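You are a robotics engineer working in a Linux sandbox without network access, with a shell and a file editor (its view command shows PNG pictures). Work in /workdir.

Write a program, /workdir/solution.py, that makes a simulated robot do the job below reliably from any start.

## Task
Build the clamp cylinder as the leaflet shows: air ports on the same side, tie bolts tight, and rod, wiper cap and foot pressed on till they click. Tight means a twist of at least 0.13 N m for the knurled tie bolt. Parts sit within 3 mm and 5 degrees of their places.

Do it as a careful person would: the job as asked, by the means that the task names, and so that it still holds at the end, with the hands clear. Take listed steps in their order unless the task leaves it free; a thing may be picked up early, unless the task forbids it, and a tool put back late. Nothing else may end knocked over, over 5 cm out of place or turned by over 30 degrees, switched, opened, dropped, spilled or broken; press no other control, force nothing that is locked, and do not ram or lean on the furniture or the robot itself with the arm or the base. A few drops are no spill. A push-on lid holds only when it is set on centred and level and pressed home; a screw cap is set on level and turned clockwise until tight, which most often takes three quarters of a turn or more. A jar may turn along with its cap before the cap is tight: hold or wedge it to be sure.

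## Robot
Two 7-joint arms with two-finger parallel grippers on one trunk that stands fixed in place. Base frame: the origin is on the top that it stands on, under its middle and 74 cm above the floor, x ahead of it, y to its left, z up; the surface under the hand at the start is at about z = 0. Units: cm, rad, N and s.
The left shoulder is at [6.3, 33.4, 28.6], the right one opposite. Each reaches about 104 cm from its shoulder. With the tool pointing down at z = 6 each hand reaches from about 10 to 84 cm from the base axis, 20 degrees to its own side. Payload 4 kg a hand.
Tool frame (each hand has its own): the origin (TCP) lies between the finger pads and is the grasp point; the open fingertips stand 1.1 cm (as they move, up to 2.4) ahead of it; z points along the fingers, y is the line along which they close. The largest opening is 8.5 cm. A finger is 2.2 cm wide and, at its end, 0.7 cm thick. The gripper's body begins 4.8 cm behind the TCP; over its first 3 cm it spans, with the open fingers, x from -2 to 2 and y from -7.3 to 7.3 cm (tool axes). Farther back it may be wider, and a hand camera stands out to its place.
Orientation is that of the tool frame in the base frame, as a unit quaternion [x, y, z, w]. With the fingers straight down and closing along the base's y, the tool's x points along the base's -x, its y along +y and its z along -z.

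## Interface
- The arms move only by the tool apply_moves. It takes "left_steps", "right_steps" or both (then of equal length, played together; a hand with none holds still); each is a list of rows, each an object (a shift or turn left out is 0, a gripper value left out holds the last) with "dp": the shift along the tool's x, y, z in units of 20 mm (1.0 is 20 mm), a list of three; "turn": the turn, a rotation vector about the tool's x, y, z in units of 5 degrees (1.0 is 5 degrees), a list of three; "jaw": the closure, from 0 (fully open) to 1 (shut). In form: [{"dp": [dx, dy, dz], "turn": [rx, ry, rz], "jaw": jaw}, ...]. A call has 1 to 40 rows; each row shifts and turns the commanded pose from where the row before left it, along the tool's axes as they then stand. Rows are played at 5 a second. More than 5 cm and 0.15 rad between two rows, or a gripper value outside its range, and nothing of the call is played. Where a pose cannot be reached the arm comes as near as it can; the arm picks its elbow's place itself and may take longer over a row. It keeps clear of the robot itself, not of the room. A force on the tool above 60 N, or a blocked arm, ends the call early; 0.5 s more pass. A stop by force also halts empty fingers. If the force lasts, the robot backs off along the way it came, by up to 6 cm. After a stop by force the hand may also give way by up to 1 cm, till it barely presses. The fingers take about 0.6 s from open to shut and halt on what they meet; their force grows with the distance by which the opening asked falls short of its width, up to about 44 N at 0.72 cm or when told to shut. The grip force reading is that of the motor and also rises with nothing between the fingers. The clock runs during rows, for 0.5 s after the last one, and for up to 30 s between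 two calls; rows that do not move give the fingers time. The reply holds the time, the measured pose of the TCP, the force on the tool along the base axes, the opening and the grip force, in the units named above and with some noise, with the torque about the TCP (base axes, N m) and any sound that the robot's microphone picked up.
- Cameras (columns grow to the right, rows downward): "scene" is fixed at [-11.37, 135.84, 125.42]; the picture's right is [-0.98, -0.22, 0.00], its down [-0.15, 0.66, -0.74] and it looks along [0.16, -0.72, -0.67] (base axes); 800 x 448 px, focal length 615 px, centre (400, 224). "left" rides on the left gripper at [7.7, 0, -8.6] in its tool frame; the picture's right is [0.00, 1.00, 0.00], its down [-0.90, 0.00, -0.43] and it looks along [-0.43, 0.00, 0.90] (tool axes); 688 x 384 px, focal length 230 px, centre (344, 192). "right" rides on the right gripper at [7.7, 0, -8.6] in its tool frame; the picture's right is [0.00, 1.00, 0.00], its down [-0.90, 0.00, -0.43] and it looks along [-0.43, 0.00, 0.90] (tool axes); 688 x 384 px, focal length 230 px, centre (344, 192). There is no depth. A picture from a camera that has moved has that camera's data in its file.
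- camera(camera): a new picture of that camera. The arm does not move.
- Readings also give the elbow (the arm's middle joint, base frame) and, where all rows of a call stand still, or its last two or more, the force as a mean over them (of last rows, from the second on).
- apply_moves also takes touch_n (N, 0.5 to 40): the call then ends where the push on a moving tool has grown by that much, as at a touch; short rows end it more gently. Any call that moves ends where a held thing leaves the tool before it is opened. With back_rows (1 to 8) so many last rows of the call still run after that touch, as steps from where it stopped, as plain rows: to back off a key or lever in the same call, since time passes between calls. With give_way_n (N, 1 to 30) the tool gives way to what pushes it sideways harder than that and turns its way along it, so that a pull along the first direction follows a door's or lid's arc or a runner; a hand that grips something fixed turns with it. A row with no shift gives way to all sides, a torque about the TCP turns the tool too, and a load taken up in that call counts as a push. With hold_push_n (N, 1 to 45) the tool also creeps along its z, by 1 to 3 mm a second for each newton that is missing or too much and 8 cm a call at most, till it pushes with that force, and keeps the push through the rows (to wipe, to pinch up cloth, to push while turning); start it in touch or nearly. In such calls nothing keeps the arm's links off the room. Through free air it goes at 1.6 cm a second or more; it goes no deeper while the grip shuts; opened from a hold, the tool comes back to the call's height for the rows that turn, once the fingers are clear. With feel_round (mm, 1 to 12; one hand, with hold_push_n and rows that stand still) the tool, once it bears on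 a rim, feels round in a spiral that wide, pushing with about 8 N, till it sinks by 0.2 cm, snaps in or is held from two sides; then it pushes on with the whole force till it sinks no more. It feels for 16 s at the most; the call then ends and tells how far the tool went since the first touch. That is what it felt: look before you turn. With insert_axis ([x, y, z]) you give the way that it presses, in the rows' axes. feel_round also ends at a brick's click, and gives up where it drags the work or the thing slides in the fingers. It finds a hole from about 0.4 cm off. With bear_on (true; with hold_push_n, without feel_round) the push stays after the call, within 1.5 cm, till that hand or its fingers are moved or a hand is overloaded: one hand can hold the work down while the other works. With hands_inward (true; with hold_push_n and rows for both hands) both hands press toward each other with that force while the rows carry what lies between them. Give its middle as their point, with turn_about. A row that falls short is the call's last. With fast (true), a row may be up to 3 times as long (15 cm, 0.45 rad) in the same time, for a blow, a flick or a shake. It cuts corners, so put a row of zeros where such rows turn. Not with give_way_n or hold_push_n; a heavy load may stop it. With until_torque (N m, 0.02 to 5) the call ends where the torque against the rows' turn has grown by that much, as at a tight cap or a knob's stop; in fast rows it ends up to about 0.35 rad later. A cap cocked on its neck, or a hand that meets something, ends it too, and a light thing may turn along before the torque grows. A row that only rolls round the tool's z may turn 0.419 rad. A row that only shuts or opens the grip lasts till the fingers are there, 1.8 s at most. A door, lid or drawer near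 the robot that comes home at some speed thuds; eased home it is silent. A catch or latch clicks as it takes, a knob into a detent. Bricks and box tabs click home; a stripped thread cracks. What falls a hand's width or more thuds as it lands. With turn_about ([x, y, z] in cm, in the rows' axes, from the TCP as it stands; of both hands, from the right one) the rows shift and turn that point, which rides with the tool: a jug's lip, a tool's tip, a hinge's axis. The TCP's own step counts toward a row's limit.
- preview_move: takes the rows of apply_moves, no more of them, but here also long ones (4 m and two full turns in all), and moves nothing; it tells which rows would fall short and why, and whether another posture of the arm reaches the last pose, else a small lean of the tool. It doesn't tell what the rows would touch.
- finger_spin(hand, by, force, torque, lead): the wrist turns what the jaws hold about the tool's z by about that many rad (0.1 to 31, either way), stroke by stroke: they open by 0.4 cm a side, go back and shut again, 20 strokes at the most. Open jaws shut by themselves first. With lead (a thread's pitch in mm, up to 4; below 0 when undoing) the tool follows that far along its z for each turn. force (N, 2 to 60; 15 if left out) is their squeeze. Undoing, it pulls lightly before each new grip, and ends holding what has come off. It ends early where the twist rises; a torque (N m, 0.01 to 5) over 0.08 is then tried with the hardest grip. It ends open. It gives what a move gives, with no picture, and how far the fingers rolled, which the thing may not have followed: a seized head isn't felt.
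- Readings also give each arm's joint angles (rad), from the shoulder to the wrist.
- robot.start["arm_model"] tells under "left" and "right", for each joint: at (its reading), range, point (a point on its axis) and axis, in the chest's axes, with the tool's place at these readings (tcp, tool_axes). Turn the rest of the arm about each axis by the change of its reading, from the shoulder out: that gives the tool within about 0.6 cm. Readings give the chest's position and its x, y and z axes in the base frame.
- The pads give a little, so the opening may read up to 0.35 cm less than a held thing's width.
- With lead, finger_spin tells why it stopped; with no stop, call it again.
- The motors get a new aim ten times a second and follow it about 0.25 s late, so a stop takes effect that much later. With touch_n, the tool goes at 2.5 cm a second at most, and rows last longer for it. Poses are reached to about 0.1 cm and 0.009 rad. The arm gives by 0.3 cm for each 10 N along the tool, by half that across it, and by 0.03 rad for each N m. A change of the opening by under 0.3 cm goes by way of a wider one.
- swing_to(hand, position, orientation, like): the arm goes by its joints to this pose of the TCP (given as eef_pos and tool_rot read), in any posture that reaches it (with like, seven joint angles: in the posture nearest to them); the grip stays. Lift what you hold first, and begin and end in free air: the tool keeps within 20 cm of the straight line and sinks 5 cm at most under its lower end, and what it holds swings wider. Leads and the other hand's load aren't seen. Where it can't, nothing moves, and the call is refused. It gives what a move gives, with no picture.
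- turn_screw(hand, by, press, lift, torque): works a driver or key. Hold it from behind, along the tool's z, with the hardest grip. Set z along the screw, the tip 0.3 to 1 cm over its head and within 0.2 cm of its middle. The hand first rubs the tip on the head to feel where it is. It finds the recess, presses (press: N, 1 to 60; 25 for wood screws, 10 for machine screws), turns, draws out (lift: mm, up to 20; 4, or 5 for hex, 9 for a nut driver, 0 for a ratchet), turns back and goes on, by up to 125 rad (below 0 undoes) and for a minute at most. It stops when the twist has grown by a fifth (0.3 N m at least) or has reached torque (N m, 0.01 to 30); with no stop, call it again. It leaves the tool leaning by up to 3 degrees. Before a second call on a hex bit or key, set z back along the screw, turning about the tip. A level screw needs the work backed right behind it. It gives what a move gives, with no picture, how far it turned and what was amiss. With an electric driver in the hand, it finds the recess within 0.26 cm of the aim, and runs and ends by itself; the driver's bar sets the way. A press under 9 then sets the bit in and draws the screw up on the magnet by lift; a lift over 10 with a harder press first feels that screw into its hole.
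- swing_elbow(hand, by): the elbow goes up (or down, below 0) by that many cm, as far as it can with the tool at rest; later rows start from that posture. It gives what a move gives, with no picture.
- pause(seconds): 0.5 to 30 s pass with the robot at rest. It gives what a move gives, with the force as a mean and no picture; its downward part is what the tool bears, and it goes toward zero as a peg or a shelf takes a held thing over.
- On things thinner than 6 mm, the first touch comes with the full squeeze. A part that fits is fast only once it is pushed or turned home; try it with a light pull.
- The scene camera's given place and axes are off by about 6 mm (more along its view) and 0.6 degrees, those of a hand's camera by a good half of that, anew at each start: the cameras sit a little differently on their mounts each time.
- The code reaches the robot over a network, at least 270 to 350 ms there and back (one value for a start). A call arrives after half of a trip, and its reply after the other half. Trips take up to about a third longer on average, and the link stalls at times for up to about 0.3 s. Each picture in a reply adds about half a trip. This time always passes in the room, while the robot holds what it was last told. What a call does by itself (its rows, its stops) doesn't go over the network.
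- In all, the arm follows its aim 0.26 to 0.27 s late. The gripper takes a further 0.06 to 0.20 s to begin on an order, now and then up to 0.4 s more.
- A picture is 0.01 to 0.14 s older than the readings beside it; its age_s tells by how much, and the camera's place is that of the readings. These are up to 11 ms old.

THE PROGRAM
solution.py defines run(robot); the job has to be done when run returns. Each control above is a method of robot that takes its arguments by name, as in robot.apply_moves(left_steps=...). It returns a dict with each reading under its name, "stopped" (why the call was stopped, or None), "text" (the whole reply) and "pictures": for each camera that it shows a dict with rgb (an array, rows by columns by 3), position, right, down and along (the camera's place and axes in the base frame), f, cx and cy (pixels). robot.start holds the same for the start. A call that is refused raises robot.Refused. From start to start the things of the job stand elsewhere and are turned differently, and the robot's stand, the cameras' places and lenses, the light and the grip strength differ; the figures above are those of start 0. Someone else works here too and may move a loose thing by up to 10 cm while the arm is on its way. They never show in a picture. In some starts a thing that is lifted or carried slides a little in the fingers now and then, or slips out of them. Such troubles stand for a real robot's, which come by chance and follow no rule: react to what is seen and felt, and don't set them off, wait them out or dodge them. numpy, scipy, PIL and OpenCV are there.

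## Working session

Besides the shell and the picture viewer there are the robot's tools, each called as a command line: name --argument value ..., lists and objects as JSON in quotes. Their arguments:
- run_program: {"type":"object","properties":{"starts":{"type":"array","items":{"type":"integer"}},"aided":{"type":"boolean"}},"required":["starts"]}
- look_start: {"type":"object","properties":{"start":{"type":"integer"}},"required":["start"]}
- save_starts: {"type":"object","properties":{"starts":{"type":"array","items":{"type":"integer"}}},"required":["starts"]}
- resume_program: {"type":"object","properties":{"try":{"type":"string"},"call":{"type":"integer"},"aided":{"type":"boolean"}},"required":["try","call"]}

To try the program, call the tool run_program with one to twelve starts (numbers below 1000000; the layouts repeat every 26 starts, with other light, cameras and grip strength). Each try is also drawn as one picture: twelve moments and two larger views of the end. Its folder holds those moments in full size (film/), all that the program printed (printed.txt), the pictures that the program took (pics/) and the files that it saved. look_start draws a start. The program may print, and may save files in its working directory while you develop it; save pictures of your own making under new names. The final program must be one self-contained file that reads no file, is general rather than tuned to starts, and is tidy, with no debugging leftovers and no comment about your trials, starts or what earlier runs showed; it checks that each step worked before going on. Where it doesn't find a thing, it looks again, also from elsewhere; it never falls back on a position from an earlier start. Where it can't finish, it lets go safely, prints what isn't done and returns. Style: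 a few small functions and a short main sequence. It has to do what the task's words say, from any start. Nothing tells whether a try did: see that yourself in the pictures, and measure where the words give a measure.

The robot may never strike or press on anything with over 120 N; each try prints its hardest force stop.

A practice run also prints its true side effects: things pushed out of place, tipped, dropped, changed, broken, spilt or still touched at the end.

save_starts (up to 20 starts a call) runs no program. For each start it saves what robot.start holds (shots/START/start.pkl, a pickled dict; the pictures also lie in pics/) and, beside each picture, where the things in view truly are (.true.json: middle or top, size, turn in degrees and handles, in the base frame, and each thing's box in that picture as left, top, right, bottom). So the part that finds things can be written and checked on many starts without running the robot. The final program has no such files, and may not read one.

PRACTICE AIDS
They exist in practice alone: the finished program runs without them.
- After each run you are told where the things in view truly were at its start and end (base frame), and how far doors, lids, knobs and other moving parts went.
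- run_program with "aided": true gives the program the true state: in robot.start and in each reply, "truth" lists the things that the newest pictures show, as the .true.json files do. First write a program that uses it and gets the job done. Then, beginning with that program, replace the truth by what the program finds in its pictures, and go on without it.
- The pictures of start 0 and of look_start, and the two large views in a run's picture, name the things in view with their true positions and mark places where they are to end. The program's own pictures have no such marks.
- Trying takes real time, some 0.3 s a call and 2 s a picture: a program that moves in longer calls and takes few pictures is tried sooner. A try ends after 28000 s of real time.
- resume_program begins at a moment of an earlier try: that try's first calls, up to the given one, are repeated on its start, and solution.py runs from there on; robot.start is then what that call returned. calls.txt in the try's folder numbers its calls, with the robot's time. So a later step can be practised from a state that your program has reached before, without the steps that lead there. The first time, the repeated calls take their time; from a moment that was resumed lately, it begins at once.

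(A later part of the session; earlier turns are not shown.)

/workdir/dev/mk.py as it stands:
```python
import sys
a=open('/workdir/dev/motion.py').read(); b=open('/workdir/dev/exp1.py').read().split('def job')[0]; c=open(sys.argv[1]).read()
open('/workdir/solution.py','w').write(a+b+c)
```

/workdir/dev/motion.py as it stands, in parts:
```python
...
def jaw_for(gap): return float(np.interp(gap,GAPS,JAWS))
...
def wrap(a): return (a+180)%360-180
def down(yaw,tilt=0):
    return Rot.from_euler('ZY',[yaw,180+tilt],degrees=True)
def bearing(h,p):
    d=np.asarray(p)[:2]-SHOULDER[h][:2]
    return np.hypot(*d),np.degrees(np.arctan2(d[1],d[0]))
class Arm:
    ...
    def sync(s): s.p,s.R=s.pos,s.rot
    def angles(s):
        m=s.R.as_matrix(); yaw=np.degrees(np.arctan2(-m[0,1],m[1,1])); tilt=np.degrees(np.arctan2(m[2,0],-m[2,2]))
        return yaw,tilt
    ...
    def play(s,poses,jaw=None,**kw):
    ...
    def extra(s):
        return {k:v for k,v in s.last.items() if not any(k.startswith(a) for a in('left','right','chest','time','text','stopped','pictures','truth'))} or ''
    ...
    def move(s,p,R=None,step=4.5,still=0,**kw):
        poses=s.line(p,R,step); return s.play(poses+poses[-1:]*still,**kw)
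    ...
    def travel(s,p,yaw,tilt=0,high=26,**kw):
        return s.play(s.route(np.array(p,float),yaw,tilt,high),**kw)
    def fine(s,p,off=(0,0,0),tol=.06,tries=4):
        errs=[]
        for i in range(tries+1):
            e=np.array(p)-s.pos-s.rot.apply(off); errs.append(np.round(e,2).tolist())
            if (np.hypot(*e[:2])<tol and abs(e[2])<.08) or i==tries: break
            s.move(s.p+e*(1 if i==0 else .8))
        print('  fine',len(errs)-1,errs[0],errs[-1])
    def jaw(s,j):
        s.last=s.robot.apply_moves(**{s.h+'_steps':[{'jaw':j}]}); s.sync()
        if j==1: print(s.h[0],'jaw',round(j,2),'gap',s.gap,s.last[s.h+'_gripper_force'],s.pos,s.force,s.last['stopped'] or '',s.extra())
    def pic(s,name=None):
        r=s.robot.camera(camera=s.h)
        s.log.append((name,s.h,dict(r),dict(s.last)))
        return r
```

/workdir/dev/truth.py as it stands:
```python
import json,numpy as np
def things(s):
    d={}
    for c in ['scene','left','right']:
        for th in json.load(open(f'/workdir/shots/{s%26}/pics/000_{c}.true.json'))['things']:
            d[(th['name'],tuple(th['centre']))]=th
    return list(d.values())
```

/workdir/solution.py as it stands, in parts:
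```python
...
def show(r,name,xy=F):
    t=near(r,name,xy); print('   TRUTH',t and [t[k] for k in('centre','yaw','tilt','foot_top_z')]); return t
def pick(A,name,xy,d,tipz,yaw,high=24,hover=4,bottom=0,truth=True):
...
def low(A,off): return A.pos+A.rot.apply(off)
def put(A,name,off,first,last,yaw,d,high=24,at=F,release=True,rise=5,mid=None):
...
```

```bash
cd /workdir
python3 - <<'EOF'
import pickle,numpy as np
for s in range(26):
    d=pickle.load(open(f'shots/{s}/start.pkl','rb'))
    print(s,d['left_eef_pos'],d['right_eef_pos'],d['left_tool_rot'],d['right_tool_rot'],np.round(d['pictures']['scene']['position'],1))
EOF
grep -n "" runs/008_start68/printed.txt | head -5; python3 - <<'EOF'
import pickle
for s in (16,42,68):
    log=pickle.load(open(f'/workdir/runs/008_start{s}/log.pkl','rb'))
    print(s,log[0][2]['pictures'][log[0][1]]['f'])
EOF
```

```text
0 [43.68, 40.37, 35.67] [45.16, -8.54, 31.01] [0.0, 1.0, 0.0, 0.001] [0.0, 1.0, 0.001, 0.0] [-11.4 135.8 125.4]
1 [36.85, 7.61, 33.52] [41.29, -20.26, 35.9] [0.0, 1.0, 0.0, 0.0] [0.0, 1.0, 0.0, 0.0] [  3.5  -4.6 108.9]
2 [43.16, 15.84, 31.49] [48.9, -23.72, 32.76] [0.0, 1.0, 0.0, 0.0] [0.001, 1.0, 0.0, 0.001] [-27.  -37.4  86.4]
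3 [35.08, 29.73, 38.18] [37.43, -3.92, 27.68] [0.0, 1.0, 0.0, 0.0] [0.0, 1.0, 0.0, 0.0] [-57.8  93.7  89.9]
4 [47.06, 50.35, 29.83] [37.56, 2.3, 33.35] [0.0, 1.0, 0.0, 0.0] [0.0, 1.0, 0.0, 0.0] [ -8.   -7.1 102.4]
5 [47.54, 26.33, 27.24] [42.76, -16.9, 28.34] [0.0, 1.0, 0.0, 0.0] [0.0, 1.0, 0.0, 0.0] [ -7.6 -39.3  90.9]
6 [45.85, 2.95, 38.14] [45.79, -38.04, 33.17] [0.0, 1.0, 0.0, 0.0] [0.0, 1.0, 0.0, 0.0] [ -1.6  10.  112.2]
7 [40.92, 21.06, 37.44] [44.66, -10.9, 32.0] [0.0, 1.0, 0.0, 0.001] [0.0, 1.0, 0.0, 0.0] [ -9.9 -10.6 115.6]
8 [46.34, 35.2, 28.27] [36.77, -7.93, 35.36] [0.0, 1.0, 0.0, 0.0] [0.0, 1.0, 0.0, 0.0] [-24.6 -33.1  86.4]
9 [38.6, 24.99, 37.34] [36.68, -8.29, 36.27] [0.0, 1.0, 0.0, 0.0] [0.0, 1.0, 0.0, 0.001] [-2.8 84.7 66.5]
10 [45.34, 29.95, 27.25] [43.03, -16.2, 31.48] [0.0, 1.0, 0.0, 0.0] [0.0, 1.0, 0.0, 0.0] [ -3.7  -8.2 120.4]
11 [35.29, 13.02, 38.08] [43.32, -15.45, 30.99] [0.0, 1.0, 0.0, 0.0] [0.0, 1.0, 0.0, 0.0] [-61.7  93.3 147.1]
12 [41.96, 46.62, 33.06] [37.53, -2.46, 31.64] [0.0, 1.0, 0.0, 0.0] [0.0, 1.0, 0.0, 0.0] [-34.6 -40.5  73.9]
13 [42.6, 17.24, 32.07] [49.93, -21.47, 29.77] [0.0, 1.0, 0.0, 0.0] [0.0, 1.0, 0.0, 0.0] [-40.6  89.4  93.4]
14 [39.64, 23.28, 35.46] [42.29, -18.06, 32.16] [0.0, 1.0, 0.0, 0.0] [0.0, 1.0, 0.001, 0.001] [-54.9 142.2 102.9]
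15 [45.8, 4.01, 38.19] [43.8, -44.87, 30.3] [0.0, 1.0, 0.0, 0.0] [0.0, 1.0, 0.0, 0.0] [-36.3  38.2  91.6]
16 [53.78, -7.7, 30.0] [39.08, -58.99, 34.75] [0.0, 1.0, 0.0, 0.0] [0.0, 1.0, 0.0, 0.0] [-40.1  75.5 151.4]
17 [49.26, 46.08, 31.76] [37.6, -1.68, 38.1] [0.0, 1.0, 0.0, 0.0] [0.0, 1.0, 0.0, 0.0] [1.000e-01 1.220e+01 1.109e+02]
18 [45.33, 29.94, 27.25] [43.04, -16.19, 28.45] [0.0, 1.0, 0.0, 0.0] [0.0, 1.0, 0.0, 0.0] [-12.  -34.4  90.8]
19 [45.59, -5.97, 38.18] [44.39, -48.79, 30.26] [0.0, 1.0, 0.0, 0.0] [0.0, 1.0, 0.0, 0.0] [-36.4  78.4 107.1]
20 [43.23, 15.66, 34.47] [38.63, -24.95, 38.07] [0.0, 1.0, 0.0, 0.0] [0.0, 1.0, 0.0, 0.001] [ -2.9 -44.2  94.3]
21 [35.08, 29.71, 38.03] [37.45, 3.57, 34.65] [0.0, 1.0, 0.0, 0.0] [0.0, 1.0, 0.001, 0.0] [-34.8 -36.6  74.2]
22 [45.97, 1.08, 38.23] [38.84, -38.03, 32.65] [0.0, 1.0, 0.0, 0.0] [0.0, 1.0, 0.0, 0.0] [-21.9 -23.6 113.7]
23 [42.03, 18.66, 34.69] [41.19, -20.42, 36.3] [0.0, 1.0, 0.0, 0.0] [0.0, 1.0, 0.0, 0.0] [-13.2 -41.5  86.5]
24 [35.19, 13.28, 38.03] [41.72, -19.37, 33.75] [0.0, 1.0, 0.0, 0.0] [0.0, 1.0, 0.001, 0.001] [-10.9 -17.6 106.9]
25 [42.45, 17.68, 32.14] [42.22, -18.23, 31.82] [0.0, 1.0, 0.0, 0.0] [0.0, 1.0, 0.001, 0.001] [ -0.3  13.4 108.5]
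1:== pick yellow buffer 41.4
2:  fine 1 [-0.04, -0.16, -0.07] [0.06, 0.08, -0.04]
3:r jaw 1.0 gap 3.56 42.6 [43.24 -7.68  2.79] [ 0.2 -0.7  0.6]  
4:  fine 4 [0.03, 0.11, -0.8] [0.05, -0.02, 0.02]
5:   TRUTH [[31.0, -10.0, 4.0], -174.0, 0, [3.5, 4.5]]
16 229.6
42 229.6
68 229.6
```

save_starts --starts '[42,68,94]'

```text
shots/42: start.pkl, pics/000_scene.true.json, pics/000_right.true.json, pics/000_left.true.json
shots/68: start.pkl, pics/000_scene.true.json, pics/000_right.true.json, pics/000_left.true.json
shots/94: start.pkl, pics/000_scene.true.json, pics/000_right.true.json, pics/000_left.true.json
```

```bash
cd /workdir && python3 - <<'EOF'
import pickle,numpy as np
for s in (16,42,68,94):
    d=pickle.load(open(f'shots/{s}/start.pkl','rb'))
    print(s,d['pictures']['scene']['position'],d['pictures']['left']['position'],d['pictures']['left']['rgb'].mean(),d['left_force'])
print([pickle.load(open(f'shots/{s}/start.pkl','rb'))['pictures']['left']['f'] for s in range(26)])
print([pickle.load(open(f'shots/{s}/start.pkl','rb'))['pictures']['right']['f'] for s in range(26)])
import sys; sys.path.insert(0,'dev')
from truth import things
for s in range(26): print(s,[t['centre'][:2] for t in things(s) if t['name']=='piston'],[t['centre'][:2] for t in things(s) if t['name']=='piston rod'],end='; ')
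EOF
```

```text
16 [-40.06  75.51 151.37] [46.09 -7.7  38.62] 123.76151309148902 [0.1, -0.6, 0.6]
42 [ -7.74  -0.88 110.61] [38.09 -3.86 46.8 ] 117.41119589793281 [-0.2, 0.3, -0.3]
68 [  2.36  10.01 110.35] [46.64 -1.17 39.51] 122.67827312459626 [0.9, 0.0, 0.2]
94 [-49.05  84.23 141.2 ] [38.31 -0.85 46.81] 101.9555752382106 [0.0, 0.1, 0.3]
[229.6, 229.6, 229.6, 229.6, 229.6, 229.6, 229.6, 229.6, 229.6, 229.6, 229.6, 229.6, 229.6, 229.6, 229.6, 229.6, 229.6, 229.6, 229.6, 229.6, 229.6, 229.6, 229.6, 229.6, 229.6, 229.6]
[229.6, 229.6, 229.6, 229.6, 229.6, 229.6, 229.6, 229.6, 229.6, 229.6, 229.6, 229.6, 229.6, 229.6, 229.6, 229.6, 229.6, 229.6, 229.6, 229.6, 229.6, 229.6, 229.6, 229.6, 229.6, 229.6]
0 [[37.0, -3.5]] [[37.0, -10.3]]; 1 [[37.0, -8.5]] [[37.0, -15.3]]; 2 [[37.0, -3.5]] [[37.0, -10.3]]; 3 [[37.0, -3.5]] [[37.0, -10.3]]; 4 [[37.0, 6.5]] [[37.0, -0.3]]; 5 [[37.0, -3.5]] [[37.0, -10.3]]; 6 [[37.0, -13.5]] [[37.0, -20.3]]; 7 [[37.0, -13.5]] [[37.0, -20.3]]; 8 [[37.0, -3.5]] [[37.0, -10.3]]; 9 [[37.0, -8.5]] [[37.0, -15.3]]; 10 [[37.0, -3.5]] [[37.0, -10.3]]; 11 [[37.0, -3.5]] [[37.0, -10.3]]; 12 [[32.0, 1.5]] [[32.0, -5.3]]; 13 [[32.0, -8.5]] [[32.0, -15.3]]; 14 [[37.0, -3.5]] [[37.0, -10.3]]; 15 [[32.0, -18.5]] [[32.0, -25.3]]; 16 [[37.0, -23.5]] [[37.0, -30.3]]; 17 [[37.0, 1.5]] [[37.0, -5.3]]; 18 [[37.0, 1.5]] [[37.0, -5.3]]; 19 [[32.0, -18.5]] [[32.0, -25.3]]; 20 [[37.0, -8.5]] [[37.0, -15.3]]; 21 [[32.0, 1.5]] [[32.0, -5.3]]; 22 [[37.0, -23.5]] [[37.0, -30.3]]; 23 [[37.0, -3.5]] [[37.0, -10.3]]; 24 [[37.0, -13.5]] [[37.0, -20.3]]; 25 [[37.0, -13.5]] [[37.0, -20.3]]; 
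```

```bash
cd /workdir && python3 - <<'EOF'
s=open('dev/motion.py').read()
s=s.replace("            if (np.hypot(*e[:2])<tol","            if np.linalg.norm(e)>1.5: raise RuntimeError('far off %s'%e)\n            if (np.hypot(*e[:2])<tol")
open('dev/motion.py','w').write(s)
EOF
cat > dev/exp2.py <<'EOF'
def rep(A,tag,t0):
    print(tag,round(A.last['time']-t0,1),A.pos,round(A.angles()[0],1),A.force,'Mz',A.last[A.h+'_moment'][2],A.gap,A.last[A.h+'_gripper_force'],(A.last['stopped'] or '')[:70],A.extra())
def raw(A,rows,tag,**kw):
    t0=A.last['time']; A.last=A.robot.apply_moves(**{A.h+'_steps':rows},**kw); A.sync(); rep(A,tag,t0)
def strokes(A,n,roll,squeeze,step=4.79,**kw):
    k=int(np.ceil(roll/5/step)); t=roll/5/k
    one=[{'jaw':jaw_for(1.8-squeeze)}]+[{'turn':[0,0,t]}]*k+[{'jaw':jaw_for(2.5)}]+[{'turn':[0,0,-t]}]*k
    raw(A,one*n,'strokes',**kw)
def bolts(robot,L,R):
    L.travel([36,45,30],-130,high=34)
    put(R,'cylinder barrel',pick(R,'cylinder barrel',(14,11),5.6,8.7,180,high=28),3.2,2.4,180,5.6,high=24,rise=5)
    R.travel([30,-40,30],180,high=30)
    off=pick(L,'front end cap',(36.6,29.6),3.0,2.6,-130,high=28)
    put(L,'front end cap',off,13.0,12.0,67,3.0,high=24,release=False)
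    L.play([(L.p,L.R)]*5,hold_push_n=8,feel_round=2); print(low(L,off))
    L.jaw(jaw_for(4.4)); L.move(L.p+[0,0,8]); cap=show(L.pic('cap'),'front end cap')
    L.travel([36,40,30],120,high=30)
    A=R; yc=135
    for i,d in enumerate(((2.75,-2.75),(-2.75,2.75))):
        at=F+d; hole=F+Rot.from_euler('z',cap['yaw']+90,degrees=True).apply([*d,0])[:2]
        off=pick(R,'knurled tie bolt',(37,-35.5-4.8*i),1.8,14.5,-90,high=26)
        R.travel([37,-35.5-4.8*i,36],-90,high=36)
        R.travel(np.array([*hole,15.8])-down(yc+48).apply(off),yc+48,high=36); R.fine([*hole,15.1],off); A.pic('bolt_held')
        A.move(A.p+[0,0,-2],step=.3,touch_n=3); print('  bottom at',low(A,off).round(2),A.force)
        if A.last['stopped']: A.play([(A.p,A.R)]*5,hold_push_n=6,feel_round=4); print('felt',low(A,off),A.last['time'])
        if low(A,off)[2]>13.8: raise RuntimeError('no hole')
        A.move(np.array([*at,3.2])-A.R.apply(off),step=.6,touch_n=8); print('  bottom at',low(A,off).round(2),A.force)
        A.fine([*at,3.0],off)
        A.move(A.p+[0,0,-2],step=.25,touch_n=3); print('  bottom at',low(A,off).round(2),A.force)
        t=show(A.pic('b'),'knurled tie bolt',at); cap=show(A.pic('b'),'front end cap')
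        for k in range(8):
            strokes(A,3,95,.4); 
            A.move([*at,17.8-.08*(k+1)-.9+2.42],down(yc+48))
        t=show(A.pic('b'),'knurled tie bolt',at)
        if i==0:
            for k in range(30):
                A.jaw(jaw_for(1.5))
                raw(A,[{'turn':[0,0,4.75]}]*4+[{}]*2,'stroke')
                t2=show(A.pic('b'),'knurled tie bolt',at); turned=wrap(t['yaw']-t2['yaw']); t=t2
                A.jaw(jaw_for(2.5)); A.move([*at,max(16.3,t['foot_top_z'][1])-.9+2.42],down(yc+48))
                if turned<70: break
            A.jaw(1.0)
            for k in range(16):
                raw(A,[{'turn':[0,0,1.1]}]+[{}]*2,'nudge')
                if k%4==3: show(A.pic('b'),'knurled tie bolt',at)
        else:
            for k in range(20):
                t0=A.last['time']; A.last=robot.finger_spin(hand='right',by=1.6,torque=.17,lead=1); A.sync(); rep(A,'spin',t0)
                t=show(A.pic('b'),'knurled tie bolt',at); done=A.last['stopped']; 
                if done: print(A.last['text'][-400:])
                A.jaw(jaw_for(2.5)); A.move([*at,max(16.3,t['foot_top_z'][1])-.9+2.42],down(yc+48))
                if done: break
            A.jaw(1.0)
            raw(A,[{'turn':[0,0,.5]}]*30,'until',until_torque=.16); show(A.pic('b'),'knurled tie bolt',at)
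            raw(A,[{'turn':[0,0,.5]}]*10,'until',until_torque=.16); show(A.pic('b'),'knurled tie bolt',at)
        A.jaw(jaw_for(2.5)); A.move(A.p+[0,0,7]); A.pic('bolt_after')
def top(A,name,xy,d,tipz,yaw,first,last,pushes):
    off=pick(A,name,xy,d,tipz,yaw,high=30)
    put(A,name,off,first,last,180,d,high=30,release=False)
    show(A.pic(name+'_set'),name)
    for f in pushes:
        A.play([(A.p,A.R)]*6,hold_push_n=f); print('  push',f,low(A,off).round(2),A.force,A.extra()); show(A.pic(name+'_push'),name)
        if 'heard' in A.last: break
    A.jaw(jaw_for(d+1.2)); A.move(A.p+[0,0,6]); return show(A.pic(name+'_after'),name)
def stack(robot,L,R):
    L.travel([36,45,30],-130,high=34)
    put(R,'yellow buffer',pick(R,'yellow buffer',(43.3,-7.6),3.6,.45,-90,high=30),3.0,2.2,-90,3.6,high=10)
    put(R,'piston',pick(R,'piston',(37,-23.5),2.4,5.3,-90,high=16,bottom=2.4),3.6,1.6,-90,2.4,high=14)
    R.travel([35,-45,26],-90)
    put(L,'blue piston seal',pick(L,'blue piston seal',(15.7,-11),5,.12,-120),6.8,4.0,-120,5,high=14)
    put(L,'black guide ring',pick(L,'black guide ring',(35.7,14.7),4.8,.12,-120,high=16),6.8,4.8,-120,4.8,high=14)
    L.travel([36,40,26],-120)
    put(R,'piston plate',pick(R,'piston plate',(11.5,22.4),4.9,.12,180,high=24),6.8,5.6,-120,4.9,high=18)
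    put(R,'piston rod',pick(R,'piston rod',(37,-30.3),1.4,14.4,-90,high=26,hover=5,bottom=2.6),6.8,5.0,-90,1.4,high=25,rise=5.5)
    R.jaw(1.0); R.fine([*F,20.8+2.42+.5],tol=.1); R.move(R.p+[0,0,-1.2],step=.2,touch_n=20); print('rod top',R.pos[2]-2.42,R.extra()); R.move(R.p+[0,0,5])
    R.travel([30,-40,30],-120,high=30)
    put(L,'yellow buffer',pick(L,'yellow buffer',(53.8,21.9),3.6,.15,-90,high=33),20.7,14.3,-90,3.6,high=33,rise=9)
    L.travel([36,40,30],-130,high=30)
    put(R,'cylinder barrel',pick(R,'cylinder barrel',(14,11),5.6,8.7,180,high=28),20.7,5.9,180,5.6,high=34,rise=9,mid=8.5)
    R.travel([30,-40,30],180,high=30)
    off=pick(L,'front end cap',(36.6,29.6),3.0,2.6,-130,high=28)
    put(L,'front end cap',off,20.7,12.0,67,3.0,high=29,rise=9,mid=13.5)
    L.travel([36,40,30],120,high=30)
    put(R,'bronze bush',pick(R,'bronze bush',(24.6,5),2.6,2.6,180,high=28),20.7,13.4,180,2.6,high=29,rise=7,mid=17)
    t=top(R,'red wiper cap',(29.1,-21.7),3.4,.7,180,20.7,15.5,(8,14,20,28))
    R.jaw(jaw_for(1.9)); R.fine([*F,25],tol=.1);R.move([*F,t['foot_top_z'][1]+2.42+.5]); R.move(R.p+[0,0,-1.5],step=.2,touch_n=3); print('  touch',R.pos[2]-2.42)
    for f in (15,25,35):
        R.play([(R.p,R.R)]*6,hold_push_n=f); print('  press',f,R.pos[2]-2.42,R.force,R.extra())
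    R.move(R.p+[0,0,6]); show(R.pic('red_pressed'),'red wiper cap')
    top(R,'dust boot',(21.5,-23),2.7,.5,180,20.7,16.5,(4,))
    t=top(R,'clamp foot',(35.5,-58.8),4.2,1.6,180,20.7,18.5,(8,14,20,28))
    R.jaw(1.0); R.move([*F,t['foot_top_z'][1]+2.42+.5]); R.move(R.p+[0,0,-1.5],step=.2,touch_n=3); print('  touch',R.pos[2]-2.42)
    for f in (15,25,35):
        R.play([(R.p,R.R)]*6,hold_push_n=f); print('  press',f,R.pos[2]-2.42,R.force,R.extra())
    R.move(R.p+[0,0,6]); show(R.pic('foot_pressed'),'clamp foot'); show(R.pic('foot_pressed'),'dust boot')
    for y,t in ((180,-30),(-120,-30)):
        R.travel([*(F+(-14*np.array([np.cos(np.radians(y)),np.sin(np.radians(y))]))),30],y,0,high=32); R.pic('final')
def survey(robot,L,R):
    spots=[(42,18),(42,48),(20,58),(24,12)]
    for A,sg,order in ((L,1,(1,0,3,2)),(R,-1,(1,0,3,2))):
        if A is L: R.travel([40,-45,34],180,high=34)
        for k in order:
            p=np.array([spots[k][0],sg*spots[k][1],32]); A.travel(p,bearing(A.h,p)[1]+180 if k>1 else 180,high=33); A.pic('survey%d'%k)
    T=[t for n,h,r,l in L.log for t in r['truth'] if t['name']=='piston'][0]; P=np.array(T['centre'][:2]); C=P+[-6,13.5]
    A=R
    for y,z in ((180,12),(-130,16),(-90,10)):
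        A.travel([*C,z],y,high=24 if y==180 else 16); A.pic('cal')
    for k,(dy,z) in enumerate(((0,12),(-6.8,24),(-16.8,22))):
        A.travel([P[0],P[1]+dy,z],-90 if k==0 else 180,high=25); A.pic('rack')
def job(robot,L,R):
    x=robot.start['pictures']['scene']['position'][0]
    if min(abs(x+40.06),abs(x+7.74))<.011: bolts(robot,L,R)
    elif min(abs(x-2.36),abs(x+49.05))<.011: stack(robot,L,R)
    else: survey(robot,L,R)
EOF
python3 dev/mk.py dev/exp2.py; python3 -c "import ast;ast.parse(open('/workdir/solution.py').read())"
```

```text
(no output)
```

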